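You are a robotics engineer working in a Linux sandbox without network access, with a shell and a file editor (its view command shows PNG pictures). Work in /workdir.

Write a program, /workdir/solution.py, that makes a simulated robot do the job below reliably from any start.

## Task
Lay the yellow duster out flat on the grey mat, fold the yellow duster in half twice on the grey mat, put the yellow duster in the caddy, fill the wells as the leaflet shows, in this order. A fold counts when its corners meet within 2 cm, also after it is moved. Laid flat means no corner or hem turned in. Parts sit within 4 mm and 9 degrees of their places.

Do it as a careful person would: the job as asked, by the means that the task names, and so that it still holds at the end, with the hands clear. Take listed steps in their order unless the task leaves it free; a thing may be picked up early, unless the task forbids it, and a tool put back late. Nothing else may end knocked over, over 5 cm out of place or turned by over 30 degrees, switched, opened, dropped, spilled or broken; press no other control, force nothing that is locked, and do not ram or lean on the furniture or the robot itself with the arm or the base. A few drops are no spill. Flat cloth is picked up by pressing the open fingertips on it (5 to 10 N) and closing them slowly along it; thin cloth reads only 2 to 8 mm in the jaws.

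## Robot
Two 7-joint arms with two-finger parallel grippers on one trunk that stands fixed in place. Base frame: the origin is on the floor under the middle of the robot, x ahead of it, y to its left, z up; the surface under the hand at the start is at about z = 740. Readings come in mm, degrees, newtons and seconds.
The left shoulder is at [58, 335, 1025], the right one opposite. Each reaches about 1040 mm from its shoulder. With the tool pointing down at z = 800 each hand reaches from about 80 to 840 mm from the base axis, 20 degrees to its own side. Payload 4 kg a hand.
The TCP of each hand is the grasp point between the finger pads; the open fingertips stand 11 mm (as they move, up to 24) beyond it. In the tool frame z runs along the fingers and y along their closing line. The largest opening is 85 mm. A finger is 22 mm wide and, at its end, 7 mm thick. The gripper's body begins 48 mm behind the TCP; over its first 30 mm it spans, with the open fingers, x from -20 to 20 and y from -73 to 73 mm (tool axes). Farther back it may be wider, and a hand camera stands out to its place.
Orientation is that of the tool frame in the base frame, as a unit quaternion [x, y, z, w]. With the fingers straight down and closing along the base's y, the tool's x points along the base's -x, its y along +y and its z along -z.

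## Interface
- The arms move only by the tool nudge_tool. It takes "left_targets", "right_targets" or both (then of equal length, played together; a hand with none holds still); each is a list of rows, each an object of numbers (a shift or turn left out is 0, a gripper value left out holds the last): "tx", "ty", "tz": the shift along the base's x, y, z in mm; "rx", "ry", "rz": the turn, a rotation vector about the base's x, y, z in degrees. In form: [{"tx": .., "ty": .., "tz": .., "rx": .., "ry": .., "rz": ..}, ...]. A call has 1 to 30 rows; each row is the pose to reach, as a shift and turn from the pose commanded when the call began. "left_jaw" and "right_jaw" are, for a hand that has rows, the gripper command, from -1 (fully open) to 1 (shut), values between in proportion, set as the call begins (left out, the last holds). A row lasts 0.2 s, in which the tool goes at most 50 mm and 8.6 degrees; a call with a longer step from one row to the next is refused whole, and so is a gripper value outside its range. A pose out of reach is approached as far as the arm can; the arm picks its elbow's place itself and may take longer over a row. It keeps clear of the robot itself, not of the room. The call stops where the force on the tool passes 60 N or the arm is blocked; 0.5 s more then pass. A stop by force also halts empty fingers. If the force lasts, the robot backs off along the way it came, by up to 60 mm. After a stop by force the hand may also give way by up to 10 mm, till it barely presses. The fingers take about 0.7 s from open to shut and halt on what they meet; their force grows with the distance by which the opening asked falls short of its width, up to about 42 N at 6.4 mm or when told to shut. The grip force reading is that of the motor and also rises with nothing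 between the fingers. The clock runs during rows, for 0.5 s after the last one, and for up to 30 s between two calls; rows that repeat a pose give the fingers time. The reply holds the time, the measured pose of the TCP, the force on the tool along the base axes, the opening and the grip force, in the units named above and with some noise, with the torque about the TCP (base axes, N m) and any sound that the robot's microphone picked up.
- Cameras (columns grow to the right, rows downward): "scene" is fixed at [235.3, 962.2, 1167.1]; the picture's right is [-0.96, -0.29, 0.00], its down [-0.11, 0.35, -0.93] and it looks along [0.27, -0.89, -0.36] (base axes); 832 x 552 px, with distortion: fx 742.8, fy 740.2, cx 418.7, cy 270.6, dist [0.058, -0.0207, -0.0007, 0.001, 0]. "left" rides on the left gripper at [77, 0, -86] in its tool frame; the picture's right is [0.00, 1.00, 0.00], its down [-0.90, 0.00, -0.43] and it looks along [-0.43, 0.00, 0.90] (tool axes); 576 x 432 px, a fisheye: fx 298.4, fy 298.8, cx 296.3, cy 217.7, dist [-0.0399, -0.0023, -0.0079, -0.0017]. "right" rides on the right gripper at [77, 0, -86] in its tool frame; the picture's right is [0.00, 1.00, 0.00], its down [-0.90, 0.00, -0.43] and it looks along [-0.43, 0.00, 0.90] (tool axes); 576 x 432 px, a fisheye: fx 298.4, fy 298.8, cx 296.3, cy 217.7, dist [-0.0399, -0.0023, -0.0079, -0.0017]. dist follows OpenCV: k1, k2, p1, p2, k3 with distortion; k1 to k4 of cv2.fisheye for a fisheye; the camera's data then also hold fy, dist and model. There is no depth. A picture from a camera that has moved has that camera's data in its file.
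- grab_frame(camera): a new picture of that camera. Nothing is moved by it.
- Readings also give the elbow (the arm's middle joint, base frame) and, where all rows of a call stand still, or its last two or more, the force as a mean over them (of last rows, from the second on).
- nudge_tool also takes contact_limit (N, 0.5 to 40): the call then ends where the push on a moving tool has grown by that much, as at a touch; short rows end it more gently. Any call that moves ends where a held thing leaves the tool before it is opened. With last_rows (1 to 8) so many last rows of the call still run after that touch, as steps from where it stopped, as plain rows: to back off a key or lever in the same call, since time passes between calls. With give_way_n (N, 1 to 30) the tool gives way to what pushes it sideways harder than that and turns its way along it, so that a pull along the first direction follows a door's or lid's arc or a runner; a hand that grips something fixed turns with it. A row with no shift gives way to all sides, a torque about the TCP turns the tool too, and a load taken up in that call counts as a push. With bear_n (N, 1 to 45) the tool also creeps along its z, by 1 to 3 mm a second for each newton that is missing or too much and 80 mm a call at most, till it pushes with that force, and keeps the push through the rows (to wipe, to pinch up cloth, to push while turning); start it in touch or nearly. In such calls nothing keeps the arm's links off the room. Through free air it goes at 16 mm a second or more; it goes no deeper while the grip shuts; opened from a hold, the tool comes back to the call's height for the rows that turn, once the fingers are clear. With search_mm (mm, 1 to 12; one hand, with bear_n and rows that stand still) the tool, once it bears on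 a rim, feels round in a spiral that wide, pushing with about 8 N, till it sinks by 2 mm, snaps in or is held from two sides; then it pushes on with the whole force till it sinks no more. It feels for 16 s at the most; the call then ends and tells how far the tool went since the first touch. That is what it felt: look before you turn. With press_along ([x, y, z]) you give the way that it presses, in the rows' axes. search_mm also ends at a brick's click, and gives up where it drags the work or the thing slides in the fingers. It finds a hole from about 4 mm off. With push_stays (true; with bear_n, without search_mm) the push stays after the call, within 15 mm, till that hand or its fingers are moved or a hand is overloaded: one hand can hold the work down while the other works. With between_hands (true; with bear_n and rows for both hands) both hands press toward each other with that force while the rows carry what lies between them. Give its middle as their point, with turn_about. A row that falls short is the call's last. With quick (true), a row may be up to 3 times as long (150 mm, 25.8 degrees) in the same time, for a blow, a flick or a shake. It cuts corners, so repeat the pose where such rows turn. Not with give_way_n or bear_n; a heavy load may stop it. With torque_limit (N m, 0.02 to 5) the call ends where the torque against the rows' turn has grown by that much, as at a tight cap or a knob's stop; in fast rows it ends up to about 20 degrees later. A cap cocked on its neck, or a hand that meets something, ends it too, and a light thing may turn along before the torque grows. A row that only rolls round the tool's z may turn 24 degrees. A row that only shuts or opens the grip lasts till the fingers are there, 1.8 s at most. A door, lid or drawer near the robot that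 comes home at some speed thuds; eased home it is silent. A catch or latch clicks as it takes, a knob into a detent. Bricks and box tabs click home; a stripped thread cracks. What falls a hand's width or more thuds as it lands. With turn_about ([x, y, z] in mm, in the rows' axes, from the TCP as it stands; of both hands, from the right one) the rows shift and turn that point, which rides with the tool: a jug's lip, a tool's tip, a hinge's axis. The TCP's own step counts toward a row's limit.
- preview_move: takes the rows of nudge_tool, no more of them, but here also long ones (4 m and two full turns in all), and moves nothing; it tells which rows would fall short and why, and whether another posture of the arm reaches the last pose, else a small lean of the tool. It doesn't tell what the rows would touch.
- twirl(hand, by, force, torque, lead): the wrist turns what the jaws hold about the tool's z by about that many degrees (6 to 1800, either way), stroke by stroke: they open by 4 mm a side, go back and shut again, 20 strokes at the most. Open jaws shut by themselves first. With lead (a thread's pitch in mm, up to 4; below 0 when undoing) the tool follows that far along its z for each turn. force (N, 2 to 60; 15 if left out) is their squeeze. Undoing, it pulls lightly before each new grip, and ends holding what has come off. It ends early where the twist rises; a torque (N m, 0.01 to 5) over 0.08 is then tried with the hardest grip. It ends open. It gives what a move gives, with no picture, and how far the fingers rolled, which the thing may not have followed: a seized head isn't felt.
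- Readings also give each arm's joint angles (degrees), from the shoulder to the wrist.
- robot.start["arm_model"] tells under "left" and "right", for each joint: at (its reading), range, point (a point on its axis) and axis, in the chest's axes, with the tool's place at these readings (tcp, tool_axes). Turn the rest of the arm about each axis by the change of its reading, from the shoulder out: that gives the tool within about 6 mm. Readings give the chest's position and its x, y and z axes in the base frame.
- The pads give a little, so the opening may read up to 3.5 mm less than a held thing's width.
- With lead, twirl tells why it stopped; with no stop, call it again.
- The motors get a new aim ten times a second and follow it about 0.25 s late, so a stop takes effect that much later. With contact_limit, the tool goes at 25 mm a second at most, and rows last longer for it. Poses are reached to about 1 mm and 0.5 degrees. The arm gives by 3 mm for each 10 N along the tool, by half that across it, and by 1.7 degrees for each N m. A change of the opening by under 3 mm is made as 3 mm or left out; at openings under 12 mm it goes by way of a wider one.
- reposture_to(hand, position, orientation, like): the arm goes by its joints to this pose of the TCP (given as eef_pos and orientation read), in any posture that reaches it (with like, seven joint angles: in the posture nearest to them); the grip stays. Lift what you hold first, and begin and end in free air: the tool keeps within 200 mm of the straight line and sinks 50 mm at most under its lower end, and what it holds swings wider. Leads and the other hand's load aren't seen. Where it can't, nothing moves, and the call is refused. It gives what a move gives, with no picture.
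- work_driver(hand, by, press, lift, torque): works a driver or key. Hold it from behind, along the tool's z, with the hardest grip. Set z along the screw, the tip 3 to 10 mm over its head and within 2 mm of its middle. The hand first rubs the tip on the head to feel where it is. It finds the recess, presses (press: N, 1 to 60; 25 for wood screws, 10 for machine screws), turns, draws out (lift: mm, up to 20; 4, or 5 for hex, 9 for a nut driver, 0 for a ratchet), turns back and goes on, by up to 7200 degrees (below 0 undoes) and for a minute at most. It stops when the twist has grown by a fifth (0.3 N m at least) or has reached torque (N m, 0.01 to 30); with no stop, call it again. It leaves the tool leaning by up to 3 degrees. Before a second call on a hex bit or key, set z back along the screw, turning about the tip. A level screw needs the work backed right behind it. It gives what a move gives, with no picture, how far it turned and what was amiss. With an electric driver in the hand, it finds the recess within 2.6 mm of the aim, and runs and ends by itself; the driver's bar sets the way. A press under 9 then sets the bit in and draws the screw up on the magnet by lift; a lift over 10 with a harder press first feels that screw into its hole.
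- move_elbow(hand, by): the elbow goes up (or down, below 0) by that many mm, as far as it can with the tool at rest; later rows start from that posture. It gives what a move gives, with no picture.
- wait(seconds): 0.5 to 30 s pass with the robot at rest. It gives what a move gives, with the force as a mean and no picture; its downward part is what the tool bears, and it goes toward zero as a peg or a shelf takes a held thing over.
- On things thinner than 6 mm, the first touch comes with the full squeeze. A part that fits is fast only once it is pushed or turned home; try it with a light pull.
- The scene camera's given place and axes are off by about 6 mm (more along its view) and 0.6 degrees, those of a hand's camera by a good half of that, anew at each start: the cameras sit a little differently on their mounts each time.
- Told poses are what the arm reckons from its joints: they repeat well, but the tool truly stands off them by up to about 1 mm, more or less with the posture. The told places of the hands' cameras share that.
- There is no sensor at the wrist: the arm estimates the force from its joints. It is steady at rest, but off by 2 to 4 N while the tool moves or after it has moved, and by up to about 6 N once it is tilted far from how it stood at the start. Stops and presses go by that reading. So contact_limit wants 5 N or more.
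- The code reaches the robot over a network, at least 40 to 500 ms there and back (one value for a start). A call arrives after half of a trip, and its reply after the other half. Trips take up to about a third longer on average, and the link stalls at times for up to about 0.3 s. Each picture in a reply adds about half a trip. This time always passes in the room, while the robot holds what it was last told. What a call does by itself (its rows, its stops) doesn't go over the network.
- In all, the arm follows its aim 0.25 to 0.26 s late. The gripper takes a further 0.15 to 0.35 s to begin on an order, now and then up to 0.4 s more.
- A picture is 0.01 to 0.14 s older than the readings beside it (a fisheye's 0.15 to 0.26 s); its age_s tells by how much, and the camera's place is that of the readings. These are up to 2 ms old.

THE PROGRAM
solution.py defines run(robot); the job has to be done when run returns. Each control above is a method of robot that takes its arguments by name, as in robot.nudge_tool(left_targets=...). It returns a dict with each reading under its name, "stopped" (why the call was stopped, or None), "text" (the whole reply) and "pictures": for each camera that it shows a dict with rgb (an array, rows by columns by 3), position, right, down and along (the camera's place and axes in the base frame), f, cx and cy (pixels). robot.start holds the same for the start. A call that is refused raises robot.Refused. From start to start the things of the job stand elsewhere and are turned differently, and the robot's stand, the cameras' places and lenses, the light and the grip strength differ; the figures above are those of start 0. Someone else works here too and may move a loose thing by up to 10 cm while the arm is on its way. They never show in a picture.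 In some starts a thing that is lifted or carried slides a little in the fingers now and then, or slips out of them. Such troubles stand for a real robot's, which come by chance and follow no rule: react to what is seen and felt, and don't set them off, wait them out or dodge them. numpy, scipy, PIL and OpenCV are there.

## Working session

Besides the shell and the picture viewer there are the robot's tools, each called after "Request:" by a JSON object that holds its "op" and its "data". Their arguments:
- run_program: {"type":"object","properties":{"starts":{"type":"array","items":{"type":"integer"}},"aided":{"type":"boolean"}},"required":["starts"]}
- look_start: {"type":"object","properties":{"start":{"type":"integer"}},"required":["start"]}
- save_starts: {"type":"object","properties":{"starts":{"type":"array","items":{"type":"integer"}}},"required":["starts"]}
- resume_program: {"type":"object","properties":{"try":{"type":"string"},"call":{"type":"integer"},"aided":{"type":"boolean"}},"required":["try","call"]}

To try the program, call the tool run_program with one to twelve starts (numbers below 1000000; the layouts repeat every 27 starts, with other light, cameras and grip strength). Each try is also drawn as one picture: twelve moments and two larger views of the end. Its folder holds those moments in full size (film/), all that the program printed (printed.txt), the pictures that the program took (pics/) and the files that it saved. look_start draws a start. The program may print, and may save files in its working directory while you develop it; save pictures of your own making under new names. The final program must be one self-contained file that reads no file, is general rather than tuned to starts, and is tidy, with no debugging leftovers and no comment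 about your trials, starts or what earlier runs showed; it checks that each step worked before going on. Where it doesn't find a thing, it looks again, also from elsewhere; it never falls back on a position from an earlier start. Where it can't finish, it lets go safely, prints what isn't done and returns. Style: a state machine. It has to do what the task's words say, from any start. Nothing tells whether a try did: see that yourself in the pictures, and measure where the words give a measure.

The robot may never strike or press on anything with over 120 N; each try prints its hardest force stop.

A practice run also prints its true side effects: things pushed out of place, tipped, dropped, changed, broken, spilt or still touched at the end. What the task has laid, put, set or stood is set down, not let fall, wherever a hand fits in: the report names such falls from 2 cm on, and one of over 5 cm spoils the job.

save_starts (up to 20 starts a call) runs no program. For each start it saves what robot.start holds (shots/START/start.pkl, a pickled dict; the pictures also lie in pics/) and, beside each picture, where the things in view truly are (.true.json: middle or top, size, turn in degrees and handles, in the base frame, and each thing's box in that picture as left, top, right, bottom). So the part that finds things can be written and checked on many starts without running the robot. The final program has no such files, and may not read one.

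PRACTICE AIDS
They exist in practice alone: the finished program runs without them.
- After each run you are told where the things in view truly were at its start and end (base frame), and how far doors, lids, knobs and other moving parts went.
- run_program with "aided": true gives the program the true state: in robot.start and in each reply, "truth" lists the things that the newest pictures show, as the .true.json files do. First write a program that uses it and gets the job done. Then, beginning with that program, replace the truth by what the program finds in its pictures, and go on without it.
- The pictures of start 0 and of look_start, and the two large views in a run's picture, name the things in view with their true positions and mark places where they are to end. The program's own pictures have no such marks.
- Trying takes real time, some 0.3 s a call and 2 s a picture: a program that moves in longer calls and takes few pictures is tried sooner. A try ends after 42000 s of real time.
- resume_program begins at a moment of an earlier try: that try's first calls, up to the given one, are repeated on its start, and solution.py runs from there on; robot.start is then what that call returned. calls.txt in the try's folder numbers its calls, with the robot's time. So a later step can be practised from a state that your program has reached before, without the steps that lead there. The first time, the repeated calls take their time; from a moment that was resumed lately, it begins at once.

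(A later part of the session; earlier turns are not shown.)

```bash
cd /workdir && cat src/h_cloth.py
```

```text
# ---------------------------------------------------------------- handling the duster

PINCH = 46.0
STOW_PINCH = 46.0
GATHER = 38.0
TAB = 34.0
GRIPS = {LEFT: np.array([23.0, -23, 0]), RIGHT: np.array([-20.0, -30, 0])}
PLEATS = {LEFT: -45, RIGHT: 0}
LEANS = {LEFT: (10, 50), RIGHT: (10, 44)}
CORNER_WAYS = np.array([toward(angle) for angle in (-45, 45, 135, 225)])
SIGN = {LEFT: 1, RIGHT: -1}


def pressing(force=7):
    return {"bear_n": force, "press_along": [0, 0, -1]}


def pad_at(point, tool, opening, outward):
    """The pose that has the outer pad's end over the point, the finger's lowest edge at its height."""
    across = tool[:, 1] * np.sign(tool[:, 1] @ outward)
    lift = max(0.0, -7 * across[2]) + 11 * abs(tool[2, 0])
    return point - tool[:, 2] * tip_length(opening) - across * opening / 2 + UP * lift, tool


def way_off_rim(site, point, wanted):
    """The tug at the point, nearest to the wanted one, that leaves the site all on the mat or all off it."""
    def beyond(points):
        over = np.abs(points[..., :2]) - MAT_HALF
        return np.where(over.max(-1) > 0, norm(np.maximum(over, 0)), over.max(-1))

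    for size, angle in itertools.product(range(0, 61, 6), range(0, 360, 30)):
        by, margin = wanted + size * toward(angle), 5 if size else 0
        track = beyond(point + np.linspace(0, 1, 20)[:, None] * by)
        climbs = ((track[1:] < 14) & (track[1:] < track[:-1] - 0.01) & (track[:-1] > 0)).any()
        if not climbs and (beyond(site + by).min() > 9 + margin or beyond(site + by).max() < -5 - margin):
            return by
    return wanted


class ClothHands(Rig):
    """The grips for cloth."""

    def press(self, hands, force=7):
        for _ in range(4):
            self.hold(hands, rows=3, **pressing(force))
            if all(self.force(hand)[2] > force - 2.5 for hand in hands):
                return
        raise Setback("the fingertips found nothing to press on")

    def check_grip(self, hands, least=0.6):
        for hand in hands:
            if self.opening(hand) < least:
                raise Setback(f"the {hand} hand does not hold the duster")

    def touch(self, places, opening, force=7):
        """Bring the fingertips down on the places, which are points with tools, and press."""
        self.go({hand: [tips_on(point + UP * z, tool, opening) for z in (30, 2)] for hand, (point, tool) in places.items()})
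        self.press(places, force)

    def ease(self, hands):
        """Rise until the fingertips are just clear."""
        heights = {hand: self.pose(hand)[0][2] + 1.2 for hand in hands}
        for _ in range(6):
            low = [hand for hand in hands if self.pose(hand)[0][2] < heights[hand]]
            if low:
                self.nudge({hand: [{"tz": 3.0}] for hand in low})

    def tighten(self, hands):
        """Shut again those fingers that have halted short of their full squeeze."""
        weak = [hand for hand in hands if self.squeeze(hand) < 12]
        for opening in (5, 0) if weak else ():
            self.hold(weak, dict.fromkeys(weak, opening))

    def pinch(self, places, opening, steps=0, force=7):
        """Press the open fingertips on the cloth and close them slowly along it."""
        self.touch(places, opening, force)
        for gap in np.linspace(opening, 13, steps + 1)[1:]:
            self.hold(places, dict.fromkeys(places, gap), **pressing(force))
        self.hold(places, dict.fromkeys(places, 0), rows=2, **pressing(force))
        self.ease(places)
        self.tighten(places)

    def pinch_edge(self, hand, edge, tool, outward, opening):
        """Pinch all layers at an edge: one fingertip pins them, while the other sweeps the edge up to it."""
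        pose = pad_at(edge + outward * (GATHER - TAB), tool, opening, outward)
        self.fly({hand: raised(pose, 40)}, {hand: opening})
        self.go({hand: [raised(pose, z) for z in (20, 1)]})
        self.press([hand])
        gaps = [*np.linspace(opening, 13, 5), 0]
        for last, gap in zip(gaps, gaps[1:]):
            by = outward * (max(gap, 2) - last) / 2
            self.nudge({hand: [{"tx": by[0] * k, "ty": by[1] * k} for k in ((0, 1) if gap else (0, 0.5, 1))]}, {hand: gap}, **pressing())
        self.ease([hand])
        self.tighten([hand])

    def wipe(self, shifts):
        """Slide the fingertips along the cloth, pressing on it."""
        count = int(max(norm(by) for by in shifts.values()) / 8) + 1
        shares = np.minimum(np.arange(1, count + 2) / count, 1)[:30]
        self.nudge({hand: [{"tx": by[0] * k, "ty": by[1] * k} for k in shares] for hand, by in shifts.items()}, **pressing())

    def pat(self, hand, point, tool, by=None):
        """Press the shut fingertips on the point, and slide them if a shift is given."""
        pose = tips_on(point, tool, 0)
        self.fly({hand: raised(pose, 30)}, {hand: 0}, TABLE_Z + 70)
        self.go({hand: raised(pose, 2)}, step=8)
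        self.press([hand])
        if by is not None:
            self.wipe({hand: by})
        self.rise([hand], 30)

    def tug(self, tugs):
        """Drag the top layer with the shut fingertips. Each hand has a point and a shift."""
        places, other = {}, None
        for hand, (point, by) in sorted(tugs.items(), reverse=True):
            outward = unit(level(point - self.arms[hand].shoulder))
            tools = [attitude(180 - 70 * SIGN[hand], lean * outward) for lean in range(0, 46, 5)]
            tool = self.roomy(hand, tools, lambda tool: [tips_on(point + k * by + UP * 50, tool, 0) for k in (0, 1)], 8, other)
            places[hand], other = (point, tool), tips_on(point + by / 2 + UP * 25, tool, 0)
        self.fly({hand: tips_on(point + UP * 40, tool, 0) for hand, (point, tool) in places.items()}, dict.fromkeys(tugs, 0), TABLE_Z + 90)
        self.touch(places, 0)
        self.wipe({hand: by for hand, (_, by) in tugs.items()})
        self.rise(tugs, 50)

    def rise(self, hands, height):
        self.nudge({hand: [{"tz": height * k} for k in (0.3, 1.0)] for hand in hands})

    def carry(self, paths, **options):
        """Move with the cloth in the hands, and check that it is still there."""
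        stopped = self.move(paths, **{"swing": 5, **options})
        self.check_grip(paths)
        if stopped:
            raise Setback(f"a move with the duster was stopped: {stopped}")


class DusterSteps:
    """The states that bring the duster from the table into the caddy."""

    def park(self, *hands):
        self.rig.fly({hand: (self.mat.at(-80, SIGN[hand] * 290, 240), self.mat.tool(180 - SIGN[hand] * 50)) for hand in hands})

    def see_mat_top(self, x, y):
        """The duster on the mat, seen by the left hand from more places until its whole outline is known."""
        self.park(RIGHT)
        views = []
        for shift in ((0, 20), (0, -35), (0, 85), (-80, 0), (80, 0)):
            self.rig.fly({LEFT: self.rig.viewpoint(LEFT, self.mat.at(x + shift[0], y + shift[1]), 90, 380)}, {LEFT: 4})
            views.append(self.rig.look(LEFT))
            patch = Patch(views, self.mat, (-300, 300), (-300, 300))
            if patch.is_edge.all():
                break
        return patch

    def find_duster(self):
        """Look for the duster beside the mat, from more places until its left corners are seen."""
        views, aim = [], self.mat.at(160, -310)
        for yaw, distance in ((290, 400), (200, 400), (120, 400), (200, 480)):
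            views.append(self.rig.look_at(RIGHT, aim, yaw, distance))
            try:
                patch = Patch(views[::-1], self.mat, (-300, 600), (-620, 300), -3)
            except Setback:
                aim = self.mat.at(0, -150)
                continue
            aim = self.mat.world(patch.centre)
            if all(corner is not None for corner in patch.corners()[1:3]) and patch.is_edge.mean() > 0.85:
                self.duster = patch
                return self.clear_corners
        raise Setback("the duster's corners were not found")

    def left_edge(self):
        """The duster's left corners by the hand that takes them, and that edge's frame."""
        far, near = self.duster.corners()[1:3]
        return {LEFT: near, RIGHT: far}, Frame([0, 0, 0], heading(far - near))

    def corner_pose(self, hand, point, turned, other=None):
        """The pose at a corner, the left edge being turned so far; the hand leans as little as its room allows."""
        way = toward(self.mat.yaw + turned + PLEATS[hand])
        poses = [tips_on(point, attitude(heading(way) + 180, lean * way), 0) for lean in range(*LEANS[hand], 2)]
        return self.rig.roomy(hand, poses, lambda pose: [pose], 8, other)

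    def corner_paths(self, steps):
        """Both hands' poses for steps that give each hand's point and how far the left edge is turned."""
        right = [self.corner_pose(RIGHT, points[RIGHT], turned) for points, turned in steps]
        left = [self.corner_pose(LEFT, points[LEFT], turned, other) for (points, turned), other in zip(steps, right)]
        return {LEFT: left, RIGHT: right}

    def clear_corners(self):
        """Tug a corner aside if it is too far away, or if its pinch would lie across the mat's rim."""
        corners, edge = self.left_edge()

        def in_reach(pull):
            return all(self.rig.arms[hand].slack(self.corner_pose(hand, self.mat.world(
                corner + edge.world(GRIPS[hand]) - edge.ex * pull), edge.yaw)) > 4 for hand, corner in corners.items())

        pull = 0 if in_reach(0) else next((pull + 25 for pull in range(10, 200, 10) if in_reach(pull)), 0)
        for hand, corner in corners.items():
            site = corner + edge.world([GRIPS[hand] + toward(PLEATS[hand] + 90) * across * (GATHER / 2 + 7) - [drawn, 0, 0]
                                        for across in (-1, 0, 1) for drawn in (0, 14 * (hand == RIGHT))])
            point = corner + edge.at(SIGN[hand] * 14, -14)
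            by = way_off_rim(site, point, -edge.ex * pull * (hand == LEFT))
            if norm(by) > 0:
                self.rig.tug({RIGHT: (self.mat.world(point + UP * 3), by @ self.mat.axes)})
                return self.find_duster
        return self.lay_flat

    def pinch_corner(self, hand, corner, edge, tool):
        """Look at the corner again from close by, then pinch it; harder, if it is not caught."""
        rig, mat = self.rig, self.mat
        behind = mat.world(corner + edge.world(GRIPS[hand])) - tool @ [20, 0, 65]
        for force in (7, 10, 10):
            rig.fly({hand: tips_on(behind + UP * 15, tool, GATHER)}, {hand: GATHER}, TABLE_Z + 90)
            near = [(value - 70, value + 70) for value in corner[:2]]
            seen = Patch([rig.look(hand)], mat, *near, corner[2]).corner(edge.yaw + 90 + 45 * SIGN[hand])
            if seen is None or norm(seen - corner) > 35:
                raise Setback("the duster's corner is not where it was")
            point = mat.world(seen + edge.world(GRIPS[hand]))
            rig.pinch({hand: (point + UP * 2, tool)}, GATHER, force=force)
            if rig.opening(hand) > 1.0:
                return point
        raise Setback(f"the {hand} hand did not catch its corner of the duster")

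    def lay_flat(self):
        """Pinch the two left corners, let the duster hang out beside the mat and draw it down onto it."""
        rig, mat = self.rig, self.mat
        corners, edge = self.left_edge()
        if norm(corners[LEFT] - corners[RIGHT]) < DUSTER - 60:
            raise Setback("the duster's left edge is not spread out")
        above = self.corner_paths([({hand: mat.world(corners[hand] + edge.world(GRIPS[hand])) + UP * 30 for hand in HANDS}, edge.yaw)])
        rig.fly({RIGHT: self.corner_pose(RIGHT, mat.world(corners[RIGHT] + [-30, -60, 100]), edge.yaw)}, height=TABLE_Z + 120)
        grips = {LEFT: self.pinch_corner(LEFT, corners[LEFT], edge, above[LEFT][0][1])}
        grips[RIGHT] = self.pinch_corner(RIGHT, corners[RIGHT] - edge.ex * GATHER / 3, edge, above[RIGHT][0][1])

        outward = {LEFT: toward(mat.yaw + 135), RIGHT: mat.ey}
        ends = {hand: mat.world(GRIPS[hand] + [-SIGN[hand] * DUSTER / 2, DUSTER / 2, 1]) - outward[hand] * GATHER / 2 for hand in HANDS}
        hung = {hand: ends[hand] - mat.ey * 280 + UP * (mat.local(ends[hand])[1] + 160) for hand in HANDS}

        def short_of(points, *ways):
            return [({hand: points[hand] - mat.ey * back + UP * z for hand in HANDS}, 0) for back, z in ways]

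        rig.carry(self.corner_paths([({hand: grips[hand] + (hung[hand] - grips[hand]) * [t, t, t ** 0.7] for hand in HANDS},
                                      edge.yaw * (1 - t)) for t in np.linspace(0, 1, 9)[1:]]), step=25)
        rig.carry(self.corner_paths(short_of(hung, (-20, -30)) + short_of(ends, (50, 60), (-25, 30))), step=20)
        rig.carry(self.corner_paths(short_of(ends, (-46, 8))), step=8)
        rig.hold(HANDS, dict.fromkeys(HANDS, GATHER))
        rig.rise(HANDS, 50)
        self.stretches = self.folds = 0
        return self.check_flat

    def note(self, *a):
        pass

    def check_flat(self):
        """Go on to fold if the duster lies square and flat."""
        self.duster = patch = self.see_mat_top(-10, (30, 0, 15)[min(self.stretches, 2)])
        corners = patch.corners(0)
        if any(corner is None for corner in corners):
            raise Setback("a corner of the duster is hidden")
        sides = norm(np.roll(corners, -1, 0) - corners)
        self.note(sides.round(), patch.hollows(corners).round(), round(patch.area / DUSTER ** 2, 3))
        if self.stretches > 1 and min(sides) > DUSTER - 10 and max(patch.hollows(corners)) < 15 and np.abs(corners).max() < MAT_HALF - 12:
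            return self.fold_once
        if self.stretches > 15:
            raise Setback("the duster does not come flat")
        return self.untuck if self.stretches % 4 == 3 and min(sides) < DUSTER - 20 else self.stretch

    def untuck(self):
        """Drag the cloth away from the corner that is missing most: what is tucked under there stays behind."""
        corners = np.array(self.duster.corners(0))
        before, across, after = (np.roll(corners, k, 0) for k in (1, 2, 3))
        k = np.argmin(np.abs(norm(before - across) - DUSTER) + np.abs(norm(after - across) - DUSTER)
                      + np.abs(norm(after - before) - DUSTER * np.sqrt(2)))
        place = before[k] + after[k] - across[k]
        depth, way = min(norm(corners[k] - place), 60), unit(unit(corners[k] - place) - CORNER_WAYS[k])
        self.note("untuck", k, round(depth), way.round(2))
        self.stretches += 1
        self.rig.tug({LEFT if place[1] > 0 else RIGHT: (self.mat.world(place + way * (2 * depth + 30)), way * (1.3 * depth + 25) @ self.mat.axes)})
        return self.check_flat

    def stretch(self):
        """Draw the two corners of a side to their places. The first pull, at the right side, unrolls the left hem."""
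        corners = self.duster.corners(0)
        gaps = level(CORNER_WAYS * (DUSTER / np.sqrt(2) + 1) - corners)
        sides = [{LEFT: 3, RIGHT: 0}, {LEFT: 2, RIGHT: 1}, {LEFT: 2, RIGHT: 3}, {LEFT: 1, RIGHT: 0}]
        if self.stretches == 0:
            gaps[:, 1] -= 18
        pair = sides[self.stretches] if self.stretches < 2 else max(
            sides, key=lambda pair: sum(norm(gaps[k]) + gaps[k] @ CORNER_WAYS[k] for k in pair.values()))
        self.stretches += 1
        self.rig.tug({hand: (self.mat.world(corners[k] - CORNER_WAYS[k] * 18), gaps[k] @ self.mat.axes) for hand, k in pair.items()})
        return self.check_flat

    def lift_crease(self, places):
        """Lift the pinched crease a little. A hand that has missed it pinches again, further in."""
        rig, inward = self.rig, unit(places[RIGHT][0] - places[LEFT][0])
        for further in (6, 12, 18):
            rig.rise(HANDS, 25)
            lost = [hand for hand in HANDS if rig.opening(hand) < 1.0]
            self.note("lost", lost, rig.opening(LEFT), rig.opening(RIGHT))
            if not lost:
                return
            rig.nudge({hand: [{"tz": 0.0 if hand in lost else -22.0}] * 2 for hand in HANDS}, dict.fromkeys(lost, PINCH))
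            rig.pinch({hand: (places[hand][0] + further * SIGN[hand] * inward, places[hand][1]) for hand in lost}, PINCH, 7)
        rig.check_grip(HANDS, 1.0)

    def lay_crease(self, sides, tools):
        """Let the halves hang from the crease, draw that taut, and lay them down toward the robot."""
        rig, mat = self.rig, self.mat
        hems = -np.clip(mat.origin[0] - 580, 0, 24)

        def path(*steps):
            poses = {LEFT: [], RIGHT: []}
            for (back, z), hand in itertools.product(steps, (RIGHT, LEFT)):
                choices = [tips_on(mat.at(hems - back, sides[hand], z), turn(-lean * mat.ey) @ tools[hand], 0)
                           for lean in (12, 18, 6, 24, 0, 30, -6, -12)]
                poses[hand].append(rig.roomy(hand, choices, lambda pose: [pose], 4, poses[RIGHT][-1] if hand == LEFT else None))
            return poses

        hung, pulls = (-45, 150), []
        rig.carry({hand: [raised(rig.pose(hand), 45)] + poses for hand, poses in path(hung).items()}, step=20)
        while len(pulls) < 6 and (len(pulls) < 2 or pulls[-1] < pulls[0] + 1.5) and max(pulls, default=0) < 3.5:
            sides = {hand: sides[hand] + 1.5 * SIGN[hand] for hand in HANDS}
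            rig.carry(path(hung))
            pulls.append((rig.force(RIGHT) - rig.force(LEFT)) @ mat.ey / 2)
        rig.carry(path((-25, 136), (-3, 116), (39, 76), (85, 28), (101, 10), (126, 9)), step=10)
        rig.move(path((134, 12)), dict.fromkeys(HANDS, 22), step=4)
        rig.move(path((162, 16), (166, 80)), step=10)

    def fold_once(self):
        """Fold by the middles of the side edges. The far half comes on top, the hems to the mat's middle."""
        rig, mat, patch = self.rig, self.mat, self.duster
        corners = patch.corners()
        grips = {LEFT: (corners[1] + corners[2]) / 2, RIGHT: (corners[0] + corners[3]) / 2}
        for hand, grip in grips.items():
            grip[1] = SIGN[hand] * (patch.extent(90 * SIGN[hand], grip[0] - 35, grip[0] + 35) - 14)
        tools, askew = {LEFT: mat.tool(90), RIGHT: mat.tool(270)}, turn(UP * (heading(grips[LEFT] - grips[RIGHT]) - 90))
        places = {hand: (mat.world(grips[hand]), askew @ tools[hand]) for hand in HANDS}
        rig.fly({hand: tips_on(point + UP * 50, tool, PINCH) for hand, (point, tool) in places.items()}, dict.fromkeys(HANDS, PINCH))
        rig.pinch(places, PINCH, 7)
        self.lift_crease(places)
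        self.lay_crease({hand: grip[1] for hand, grip in grips.items()}, tools)
        self.folds, self.tugs = 1, 0
        return self.check_strip

    def strip_ends(self):
        """The ends of the hems, by the hand on their side."""
        patch = self.duster
        hem = patch.extent(0, -100, 100)
        ends = patch.outline[patch.outline[:, 0] > hem - 45, 1]
        if abs(patch.span(0, -100, 100) - DUSTER / 2) > 30 or abs(np.ptp(ends) - DUSTER) > 45:
            raise Setback("the duster is not folded in half")
        return {hand: np.array([hem, np.percentile(ends, 50 + 47 * SIGN[hand]), 2.5]) for hand in HANDS}

    def check_strip(self):
        """Tug the upper half until it lies a little to the right of the lower one, as the next fold wants it."""
        rig, mat = self.rig, self.mat
        self.duster = self.see_mat_top(-75, 0)
        ends, sights = self.strip_ends(), {hand: mat.yaw + 45 * SIGN[hand] for hand in HANDS}
        rig.fly({hand: rig.viewpoint(hand, mat.world(ends[hand]), sights[hand] + 180, 140, -40 * toward(sights[hand])) for hand in HANDS},
                dict.fromkeys(HANDS, 0))
        y, left_x, clear = layer_offset(rig.look(LEFT), mat, ends[LEFT], SIDES[1], SIDES[0])
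        y, left_x = (y, left_x) if clear > 0.015 else (0, 4)
        right_x, _, clear = layer_offset(rig.look(RIGHT), mat, ends[RIGHT], SIDES[0], SIDES[3])
        right_x = right_x if clear > 0.028 else 6
        shifts = {LEFT: np.array([-1.15 * left_x, -9.5 - y, 0]), RIGHT: np.array([-5 - right_x, -9.5 - y, 0])}
        self.note("strip", round(left_x), round(y), round(right_x))
        if np.abs(list(shifts.values())).max() < 4.5 + max(self.tugs - 1, 0) or self.tugs > 4:
            return self.fold_twice
        self.tugs += 1
        rig.tug({hand: (mat.world(ends[hand] + [-65, -35 * SIGN[hand] + min(y, 0) * (hand == LEFT), 0]), (by + 1.3 * unit(by)) @ mat.axes)
                 for hand, by in shifts.items()})
        return self.check_strip

    def fold_twice(self):
        """Pinch the middle of the left end, and carry it over to the right end."""
        rig, mat, patch = self.rig, self.mat, self.duster
        start, goal = (end.copy() for end in self.strip_ends().values())
        for end, sign, back in ((start, 1, 86), (goal, -1, 83)):
            end[0] = patch.extent(0, *(end[1] - 25 * sign + np.array([-15, 15]))) - back
            end[1:] = sign * patch.extent(90 * sign, end[0] - 8, end[0] + 8), 0
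        rig.fly({LEFT: (mat.at(-60, 430, 260), mat.tool(130))})
        rig.pinch_edge(RIGHT, mat.world(start), mat.tool(180, 0, -2), mat.ey, GATHER)
        self.note("grip", rig.opening(RIGHT))
        rig.check_grip([RIGHT], 2.3)
        start, goal = start - [0, TAB, 0], goal + [0, TAB + 1, 0]

        def over(angle):
            sin, cos = np.sin(angle), np.cos(angle)
            point = (start + goal + (start - goal) * cos * (1 - 0.06 * sin)) / 2 + UP * max(104 * sin, 30 * (cos < 0))
            return tips_at(mat.world(point), mat.tool(180, 0, 10 * angle / np.pi))

        rig.carry({RIGHT: [over(angle) for angle in np.radians(range(15, 181, 15))]}, step=10, swing=2)
        place, tool = over(np.pi)
        rig.move({RIGHT: (place - mat.ey * 4, tool)}, {RIGHT: 44}, step=4)
        rig.move({RIGHT: (place - mat.ey * 60, tool)}, step=6)
        rig.move({RIGHT: (place - mat.ey * 70 + UP * 50, tool)}, step=15)
        self.folds = 2
        return self.smooth_packet

    def see_packet(self):
        self.duster = patch = self.see_mat_top(-75, -60)
        self.note("packet", np.round(patch.size), round(patch.yaw))
        if not is_quarter(patch) or patch.corner(-45) is None:
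            raise Setback("the duster is not folded twice")
        return patch

    def smooth_packet(self):
        """Press down the top corner, which the pinch has curled, and draw the top layer taut."""
        rig, mat = self.rig, self.mat
        corner = level(self.see_packet().corner(-45))
        self.park(LEFT)
        rig.pat(RIGHT, mat.world(corner + [-14, 14, 7]), mat.tool(225))
        self.patted()
        rig.pat(RIGHT, mat.world(corner + [-25, 30, 7]), mat.tool(135), -8 * mat.ey)
        return self.stow

    def patted(self):
        pass

    def take_packet(self, fold):
        rig, mat = self.rig, self.mat
        rig.pinch_edge(LEFT, fold, mat.tool(180, 0, -4), mat.ey, STOW_PINCH)
        self.note("grip", rig.opening(LEFT))
        rig.check_grip([LEFT], 1.2)
        return fold - mat.ey * (STOW_PINCH - 4), 62

    def stow(self):
        """Take the duster by its fold, and draw it into the caddy's bay."""
        rig, mat = self.rig, self.mat
        x, y, _ = self.see_packet().centre
        self.see_caddy()
        bay = Frame(self.caddy.at(BAY_X, 0, -CADDY_DEPTH), self.caddy.yaw)
        rig.fly({LEFT: rig.viewpoint(LEFT, mat.at(x, y + 75), 180, 220)}, {LEFT: 50})
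        grip, end = self.take_packet(mat.at(x, Patch([rig.look(LEFT)], mat, (-300, 300), (-300, 300), 12).extent(90, x - 15, x + 15)))

        def path(*steps):
            return {LEFT: [tips_at(bay.at(0, y, z), bay.tool(180, 0, -lean)) for y, z, lean in steps]}

        rig.carry({LEFT: tips_at(level(grip) + UP * (MAT_Z + 45), mat.tool(180, 0, -45))}, step=10)
        rig.carry(path((-120, 48, 45), (-20, 48, 35)), step=12)
        rig.carry(path((end - 22, 35, 20), (end, 14, 10)), step=10)
        rig.move(path((end, 20, 10)), {LEFT: 20}, step=4)
        rig.move(path((78, 45, 10), (84, 120, 0)), step=12)
        return self.check_stowed

    def check_stowed(self):
        """Go on to the bottles if the duster lies folded in the bay."""
        view = self.see_caddy()[-1].view
        patch = Patch([view], Frame(self.caddy.at(BAY_X, 0, -CADDY_DEPTH), self.caddy.yaw), (-150, 150), (-200, 150), 8)
        self.note("stowed", np.round(patch.size), patch.centre.round(), np.abs(patch.outline[:, :2]).max(0))
        if not is_quarter(patch) or (np.abs(patch.outline[:, :2]) > np.add(BAY_HALF, 6)).any():
            raise Setback("the duster does not lie folded in the caddy")
        self.stowed = True
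        return self.find_bottles

    def put_duster_down(self):
        """Lower the hands that hold cloth, open them and lift them clear."""
        rig = self.rig
        holding = [hand for hand in HANDS if 0.6 < rig.opening(hand) < 9 and rig.squeeze(hand) > 3]
        if holding:
            rig.move({hand: tips_on(np.r_[rig.pose(hand)[0][:2], MAT_Z + 12], rig.pose(hand)[1], 0) for hand in holding}, step=5, contact_limit=7)
            rig.hold(holding, dict.fromkeys(holding, GATHER), rows=2)
        rig.move({hand: at_least(rig.pose(hand), TRAVEL_Z) for hand in HANDS}, step=15)

    def recover_duster(self):
        """Let go of the duster, and go on from the way it lies."""
        self.put_duster_down()
        try:
            patch = self.see_mat_top(-10, 0)
        except Setback:
            return self.check_stowed if self.folds == 2 else self.find_duster
        if np.abs(patch.centre[:2]).max() > MAT_HALF - 30:
            return self.check_stowed if self.folds == 2 else self.find_duster
        if self.folds and is_quarter(patch):
            return self.smooth_packet
        if self.folds and patch.area < 0.62 * DUSTER ** 2:
            self.tugs = 0
            return self.check_strip
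        self.folds, self.stretches = 0, 2
        return self.check_flat
```

```bash
cd /workdir && cat src/a_geometry.py src/b_robot.py
```

```text
"""Lay out and fold the duster, put it in the caddy, then fill the caddy's wells.

Units are mm, degrees and newtons, in the robot's base frame unless a Frame is named.
A pose is a pair: the place of the TCP and the tool's rotation matrix.
"""
import itertools
import time
from dataclasses import dataclass

import cv2
import numpy as np
from scipy.ndimage import gaussian_filter1d
from scipy.optimize import least_squares
from scipy.spatial.transform import Rotation

LEFT, RIGHT = HANDS = ("left", "right")
OTHER = {LEFT: RIGHT, RIGHT: LEFT}
UP = np.array([0.0, 0.0, 1.0])
FINGERS_DOWN = np.diag([-1.0, 1.0, -1.0])
TABLE_Z = 740.0


class Setback(Exception):
    """A step did not have the result it should have."""


# ---------------------------------------------------------------- geometry

def norm(v):
    return np.linalg.norm(v, axis=-1)


def unit(v):
    v = np.asarray(v, float)
    return v / np.maximum(norm(v), 1e-9)[..., None]


def level(v):
    return np.asarray(v, float) * [1, 1, 0]


def wrap(angle, low=-180.0):
    return (angle - low) % 360 + low


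def heading(v):
    return np.degrees(np.arctan2(v[1], v[0]))


def toward(angle):
    return np.array([np.cos(np.radians(angle)), np.sin(np.radians(angle)), 0.0])


def turn(rotvec):
    """Rotation matrix of a rotation vector in degrees."""
    return cv2.Rodrigues(np.radians(np.asarray(rotvec, float)))[0]


def rotvec(matrix):
    return Rotation.from_matrix(matrix).as_rotvec(degrees=True)


def attitude(yaw, lean=(0.0, 0.0, 0.0)):
    """Tool rotation: yaw about the vertical, then the fingers lean along a level vector of degrees."""
    return turn(np.cross(lean, UP)) @ turn(UP * yaw) @ FINGERS_DOWN


def yaw_and_lean(tool):
    lean = unit(level(tool[:, 2])) * np.degrees(np.arccos(np.clip(-tool[2, 2], -1, 1)))
    return heading(-(turn(np.cross(UP, lean)) @ tool)[:, 0]), lean


def raised(pose, by):
    return pose[0] + UP * by, pose[1]


def at_least(pose, z):
    return raised(pose, max(z - pose[0][2], 0))


class Frame:
    """A level frame on the table."""

    def __init__(self, origin, yaw):
        self.origin, self.yaw = np.array(origin, float), float(yaw)
        self.ex, self.ey = toward(yaw), toward(yaw + 90)
        self.axes = np.array([self.ex, self.ey, UP])

    def at(self, x, y, z=0.0):
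        return self.origin + x * self.ex + y * self.ey + z * UP

    def world(self, points):
        return self.origin + np.asarray(points, float) @ self.axes

    def local(self, points):
        return (np.asarray(points, float) - self.origin) @ self.axes.T

    def tool(self, yaw, lean_x=0.0, lean_y=0.0):
        return attitude(self.yaw + yaw, lean_x * self.ex + lean_y * self.ey)
# ---------------------------------------------------------------- gripper and cameras

CAMERA_AT = np.array([77.0, 0.0, -86.0])
CAMERA_AXES = turn([0, -25.5, 0]) @ turn([0, 0, 90])
CLEAR_SIGHT = np.array([-0.26, 0.0, 0.966])
TABLE_TINT = np.array([-0.41, -0.05])


def tip_length(opening):
    """How far the fingertips stand beyond the TCP."""
    return np.interp(opening, [0, 25, 35, 45, 60, 85], [24.2, 24, 23.1, 22, 18.8, 11])


def tips_on(point, tool, opening):
    """The pose that has the fingertips' lowest edge at the point."""
    return point - tool[:, 2] * tip_length(opening) + tool[:, 0] * np.clip(8 * tool[2, 0], -1, 1) * 11, tool


def tips_at(point, tool, opening=0.0):
    """The pose that has the middle between the fingertips at the point."""
    return point - tool[:, 2] * tip_length(opening), tool


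def finger_boxes(opening):
    """The fingers, their links and the palm as boxes in the tool frame: lowest and highest corner."""
    pad, tip = opening / 2, tip_length(opening)
    side = np.array([[[-11, pad, tip - 9], [11, pad + 7, tip]],
                     [[-11, pad, tip - 37], [11, pad + 14, tip - 9]],
                     [[-20, min(pad, 22), -48], [20, pad + 13, tip - 36]],
                     [[-14, pad, -48], [14, min(pad + 36, 73), tip - 36]],
                     [[-14, pad, -48], [14, min(pad + 54, 73), tip - 54]]])
    return np.concatenate([side, side * [1, -1, 1], [[[-20, -73, -92], [20, 73, -48]]]])


class Camera:
    """What has been learnt about a hand's camera: its mount error and its colour cast."""

    def __init__(self):
        self.mount, self.gains = np.zeros(6), np.ones(3, np.float32)

    def balance(self, views):
        """Set the gains so that the table, the greenest wide thing in view, gets its proper tint."""
        tints = np.concatenate([view.tint[view.clear & (view.rgb[..., 1] > 60)][::7] for view in views])
        green = np.array([np.percentile(tints[:, 0], 6), TABLE_TINT[1]])
        for radius in (0.2, 0.12, 0.08, 0.08):
            green = np.median(tints[norm(tints - green) < radius], axis=0)
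        self.gains[::2] *= np.exp(TABLE_TINT - green)
        for view in views:
            view.develop()


class View:
    """A picture of a hand's camera, with the pose and the opening of that hand."""

    def __init__(self, picture, camera, pose, opening):
        self.raw, self.camera, self.opening = picture["rgb"], camera, opening
        self.focal = np.array([picture["f"], picture["fy"]])
        self.centre = np.array([picture["cx"], picture["cy"]])
        self.dist = np.array(picture["dist"], float)
        u, _, vt = np.linalg.svd(np.array([picture[k] for k in ("right", "down", "along")]).T + pose[1] @ CAMERA_AXES / 2)
        self.told_place, self.told_axes = (picture["position"] + pose[0] + pose[1] @ CAMERA_AT) / 2, u @ vt
        tool = self.told_axes @ CAMERA_AXES.T
        self.pose = self.told_place - tool @ CAMERA_AT, tool
        self.develop()

    def develop(self):
        """Balanced colours, their tint (logs of red and blue over green) and the pixels clear of the hand."""
        self.rgb = (np.float32(self.raw) + 8) * self.camera.gains - 8
        logs = np.log(cv2.GaussianBlur(self.rgb, (0, 0), 0.8) + 8)
        self.tint = logs[..., ::2] - logs[..., 1:2]
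        hidden = np.full(self.rgb.shape[:2], 1, np.uint8)
        cv2.circle(hidden, tuple(int(v) for v in self.centre), int(self.focal[0] * 0.97), 0, -1)
        for box in finger_boxes(self.opening):
            corners = self.pose[0] + np.array(list(itertools.product(*box.T))) @ self.pose[1].T
            cv2.fillConvexPoly(hidden, cv2.convexHull(np.int32(self.project(corners))), 1)
        hidden[:2] = hidden[-2:] = 1
        self.clear = cv2.dilate(hidden, np.ones((7, 7), np.uint8)) == 0

    def placed(self, mount=None):
        mount = self.camera.mount if mount is None else mount
        return self.told_place + self.told_axes @ mount[:3], self.told_axes @ turn(mount[3:])

    def bent(self, angle):
        k, a2 = self.dist, angle * angle
        return angle * (1 + a2 * (k[0] + a2 * (k[1] + a2 * (k[2] + a2 * k[3]))))

    def project(self, points):
        place, axes = self.placed()
        q = (np.asarray(points, float) - place) @ axes
        radius = np.hypot(q[..., 0], q[..., 1]) + 1e-9
        angle = np.arctan2(radius, q[..., 2])
        spread = np.where(angle < 1.25, self.bent(angle), angle) / radius
        return q[..., :2] * spread[..., None] * self.focal + self.centre

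    def rays(self, pixels, mount=None):
        q = (np.asarray(pixels, float) - self.centre) / self.focal
        radius = norm(q) + 1e-9
        angle = radius.copy()
        for _ in range(6):
            angle += radius - self.bent(angle)
        place, axes = self.placed(mount)
        rays = np.concatenate([q * (np.sin(angle) / radius)[..., None], np.cos(angle)[..., None]], -1)
        return place, rays @ axes.T

    def ground(self, pixels, z, mount=None):
        """Where the pixels' rays meet the level z."""
        place, rays = self.rays(pixels, mount)
        return place + rays * ((z - place[2]) / np.minimum(rays[..., 2], -1e-3))[..., None]

    def sample(self, points, *images):
        """For each image its values at the pixels of the points; zero outside the picture."""
        pixels = np.float32(self.project(points))
        grid = pixels.reshape(len(pixels), -1, 2)
        return [cv2.remap(np.float32(image), grid, None, cv2.INTER_LINEAR).reshape(pixels.shape[:-1] + image.shape[2:])
                for image in images]


# ---------------------------------------------------------------- arms

TRAVEL_Z, VAULT_Z = TABLE_Z + 140, TABLE_Z + 230


class Arm:
    """Closed-form joint angles of an arm, to judge reach and to choose a posture."""

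    def __init__(self, start, hand):
        model = start["arm_model"][hand]
        points, axes = np.array(model["point"], float), unit(model["axis"])
        tcp, self.tool = np.array(model["tcp"], float), np.array(model["tool_axes"], float).T
        for i in range(6, -1, -1):
            back = turn(-axes[i] * model["at"][i])
            points[i:], tcp = (points[i:] - points[i]) @ back.T + points[i], back @ (tcp - points[i]) + points[i]
            axes[i:], self.tool = axes[i:] @ back.T, back @ self.tool
        self.signs, self.ranges = np.sign(axes.sum(1)), np.array(model["range"], float)
        self.shoulder = points[1] + start["chest position"]
        self.upper, self.fore, self.hand = np.diff([*points[1::2, 2], tcp[2]])

    def reach(self, pose):
        """From the shoulder to the wrist."""
        return pose[0] - self.hand * pose[1][:, 2] - self.shoulder

    def limbs(self, pose):
        """The upper arm, the forearm and the hand as vectors, with the elbow up."""
        reach = self.reach(pose)
        way, span = unit(reach), np.clip(norm(reach), 150, self.upper + self.fore - 0.1)
        along = (self.upper ** 2 + span ** 2 - self.fore ** 2) / (2 * span)
        upper = way * along + unit(UP - way * way[2]) * np.sqrt(self.upper ** 2 - along ** 2)
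        return np.array([upper, way * span - upper, pose[1][:, 2] * self.hand])

    def spine(self, pose):
        """Points along the arm's middle, down to the gripper."""
        return self.shoulder + np.cumsum(np.repeat(self.limbs(pose) / 12, 12, axis=0), axis=0)[:-6]

    def joints(self, pose):
        angles, frame = [], np.eye(3)
        for limb in self.limbs(pose):
            x, y, z = frame.T @ unit(limb)
            swing, bend = np.degrees([np.arctan2(y, x), np.arccos(np.clip(z, -1, 1))])
            if len(angles) == 4 and abs(swing) > 90:
                swing, bend = wrap(swing + 180), -bend
            frame = frame @ turn(UP * swing) @ turn([0, bend, 0])
            angles += [swing, bend]
        return np.array(angles + [heading((frame.T @ pose[1] @ self.tool.T)[:, 0])]) * self.signs

    def slack(self, pose):
        """Degrees left to the nearest limit; a stretched arm counts as one."""
        joints = self.joints(pose)
        return min(np.min(joints - self.ranges[:, 0]), np.min(self.ranges[:, 1] - joints), joints[3] - 20)

    def round_shoulder(self, path):
        """The path, bent outward where the wrist would come too near to the shoulder."""
        reaches = level([self.reach(pose) for pose in path])
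        outward = np.maximum(min(*norm(reaches[[0, -1]]), 300) - norm(reaches), 0)
        return [(place + by, tool) for (place, tool), by in zip(path, unit(reaches) * outward[:, None])]

    def wound_yaw(self, pose, joints=None):
        """The pose's yaw, counted on through whole turns as the wrist has to make them."""
        cut = heading(self.reach(pose))
        if joints is not None:
            angles = np.array(joints) * self.signs
            cut -= angles[6] + angles[4] * np.cos(np.radians(angles[5]))
        return wrap(yaw_and_lean(pose[1])[0], cut)


class Rig:
    """The robot, with its latest readings and moves given as poses."""

    def __init__(self, robot):
        self.robot, self.reading = robot, robot.start
        self.arms = {hand: Arm(robot.start, hand) for hand in HANDS}
        self.cameras = {hand: Camera() for hand in HANDS}

    def call(self, control, **arguments):
        try:
            self.reading = getattr(self.robot, control)(**arguments)
        except self.robot.Refused as refusal:
            raise Setback(f"{control} was refused: {refusal}") from None
        return self.reading["stopped"]

    def pose(self, hand):
        return (np.array(self.reading[hand + "_eef_pos"], float),
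                Rotation.from_quat(self.reading[hand + "_orientation"]).as_matrix())

    def opening(self, hand):
        return self.reading[hand + "_width"]

    def squeeze(self, hand):
        return self.reading[hand + "_grip_force"]

    def force(self, hand):
        return np.array(self.reading[hand + "_wrist_force"], float)

    def view(self, hand, picture):
        return View(picture, self.cameras[hand], self.pose(hand), self.opening(hand))

    def look(self, hand):
        time.sleep(0.4)
        return self.view(hand, self.robot.grab_frame(camera=hand)["pictures"][hand])

    def rows(self, hand, path):
        place, tool = self.pose(hand)
        rows, last = [], np.zeros(3)
        for point, rotation in path:
            spin = rotvec(rotation @ tool.T)
            last = spin - 360 * unit(spin) if norm(spin) > 90 and spin @ last < 0 else spin
            rows.append(dict(zip(("tx", "ty", "tz", "rx", "ry", "rz"), map(float, [*(point - place), *last]))))
        return rows

    def nudge(self, rows, jaws=None, **options):
        options.update({hand + "_targets": rows[hand] for hand in rows})
        options.update({hand + "_jaw": float(np.clip(1 - opening / 42.5, -1, 1)) for hand, opening in (jaws or {}).items()})
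        return self.call("nudge_tool", **options)

    def hold(self, hands, jaws=None, rows=1, **options):
        return self.nudge({hand: [{"tz": 0.0}] * rows for hand in hands}, jaws, **options)

    def paths(self, goals, step, swing, unwind):
        """Poses in small steps through each hand's goals, all hands reaching theirs together."""
        def state(hand, pose, last_yaw):
            yaw, lean = yaw_and_lean(pose[1])
            return np.r_[pose[0], lean, self.arms[hand].wound_yaw(pose) if unwind else wrap(yaw, last_yaw - 180)]

        def poses(hand, way, count):
            straight = [(s[:3], attitude(s[6], s[3:6])) for s in now[hand] + np.outer(np.arange(count + 1) / count, way)]
            return self.arms[hand].round_shoulder(straight) if unwind else straight

        def rows_needed(hand, way):
            path = poses(hand, way, 8)
            return 8 * max(max(norm(b[0] - a[0]) / step, norm(rotvec(b[1] @ a[1].T)) / swing) for a, b in zip(path, path[1:]))

        goals = {hand: goal if isinstance(goal, list) else [goal] for hand, goal in goals.items()}
        now, paths = {}, {hand: [] for hand in goals}
        for hand in goals:
            now[hand] = state(hand, self.pose(hand), 0)
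            now[hand][6] = self.arms[hand].wound_yaw(self.pose(hand), self.reading[hand + "_joint angles"])
        for leg in zip(*goals.values()):
            ways = {hand: state(hand, pose, now[hand][6]) - now[hand] for hand, pose in zip(goals, leg)}
            count = int(max(rows_needed(hand, way) for hand, way in ways.items())) + 1
            for hand, way in ways.items():
                paths[hand] += poses(hand, way, count)[1:]
                now[hand] = now[hand] + way
        return paths

    def miss(self, hand, pose):
        place, tool = self.pose(hand)
        return max(norm(place - pose[0]), 2 * norm(rotvec(tool @ pose[1].T)))

    def move(self, goals, jaws=None, step=40.0, swing=7.5, unwind=False, **options):
        """Move through the goals. Returns why the robot stopped, if it did."""
        paths = self.paths(goals, step, swing, unwind)
        for first in range(0, len(next(iter(paths.values()))), 30):
            parts = {hand: path[first:first + 30] for hand, path in paths.items()}
            stopped = self.nudge({hand: self.rows(hand, part) for hand, part in parts.items()}, jaws, **options)
            if stopped:
                return stopped
            jaws = None
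            if "bear_n" not in options and any(self.miss(hand, part[-1]) > 4 for hand, part in parts.items()):
                rest = self.paths({hand: part[-1] for hand, part in parts.items()}, step, swing, False)
                stopped = self.nudge({hand: self.rows(hand, path[:30]) for hand, path in rest.items()}, **options)
                if stopped or any(self.miss(hand, part[-1]) > 8 for hand, part in parts.items()):
                    return stopped or "out of reach"
        return None

    def shift(self, shifts, **options):
        return self.move({hand: (self.pose(hand)[0] + by, self.pose(hand)[1]) for hand, by in shifts.items()}, **options)

    def repose(self, hand, pose):
        """Go to the pose by the joints, into the posture with the elbow up."""
        return self.call("reposture_to", hand=hand, position=pose[0].tolist(), like=self.arms[hand].joints(pose).tolist(),
                         orientation=Rotation.from_matrix(pose[1]).as_quat().tolist())

    def go(self, goals, **options):
        stopped = self.move(goals, **options)
        if stopped:
            raise Setback(f"a move was stopped: {stopped}")

    def fly(self, goals, jaws=None, height=TRAVEL_Z):
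        """Go to the goals through free air: up, across and down."""
        legs = {hand: [at_least(self.pose(hand), height), at_least(goal, height), goal] for hand, goal in goals.items()}
        if self.move(legs, jaws, step=45, swing=8, unwind=True):
            for hand, goal in goals.items():
                if self.miss(hand, goal) > 8:
                    self.vault(hand, goal)
            self.go(goals, jaws=jaws)

    def vault(self, hand, goal):
        """Go over the goal by the joints, high above everything."""
        self.move({hand: at_least(self.pose(hand), VAULT_Z)})
        self.repose(hand, self.roomy(hand, [at_least(goal, VAULT_Z - less) for less in (0, 30, 60)], lambda pose: [pose]))

    def room(self, hand, pose, other=None):
        """The arm's slack at the pose. Nearness to the other arm, if its pose is given, counts as a limit."""
        slack = self.arms[hand].slack(pose)
        if other is None:
            return slack
        gap = norm(self.arms[hand].spine(pose)[:, None] - self.arms[OTHER[hand]].spine(other)).min()
        return min(slack, (gap - 100) / 3)

    def roomy(self, hand, choices, poses_of, slack=4.0, other=None):
        """The first choice whose poses leave the arm that much room, else the one that leaves most."""
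        def least(choice):
            return min(self.room(hand, pose, other) for pose in poses_of(choice))

        for choice in choices:
            if least(choice) >= slack:
                return choice
        return max(choices, key=least)

    def viewpoint(self, hand, target, yaw, distance, lean=(0.0, 0.0, 0.0)):
        """A pose in easy reach from which the camera has the target clear of the fingers."""
        outward = unit(level(target - self.arms[hand].shoulder))
        tools = [attitude(yaw + twist, lean + extra * outward) for extra, twist in
                 sorted(itertools.product(range(-20, 50, 5), range(-45, 46, 15)), key=lambda o: 3 * abs(o[0]) + abs(o[1]))]
        poses = [(target - tool @ (distance * CLEAR_SIGHT + CAMERA_AT), tool) for tool in tools]
        return self.roomy(hand, poses, lambda pose: [pose], 15)

    def look_at(self, hand, target, yaw, distance, lean=(0.0, 0.0, 0.0)):
        self.fly({hand: self.viewpoint(hand, target, yaw, distance, lean)})
        return self.look(hand)
```

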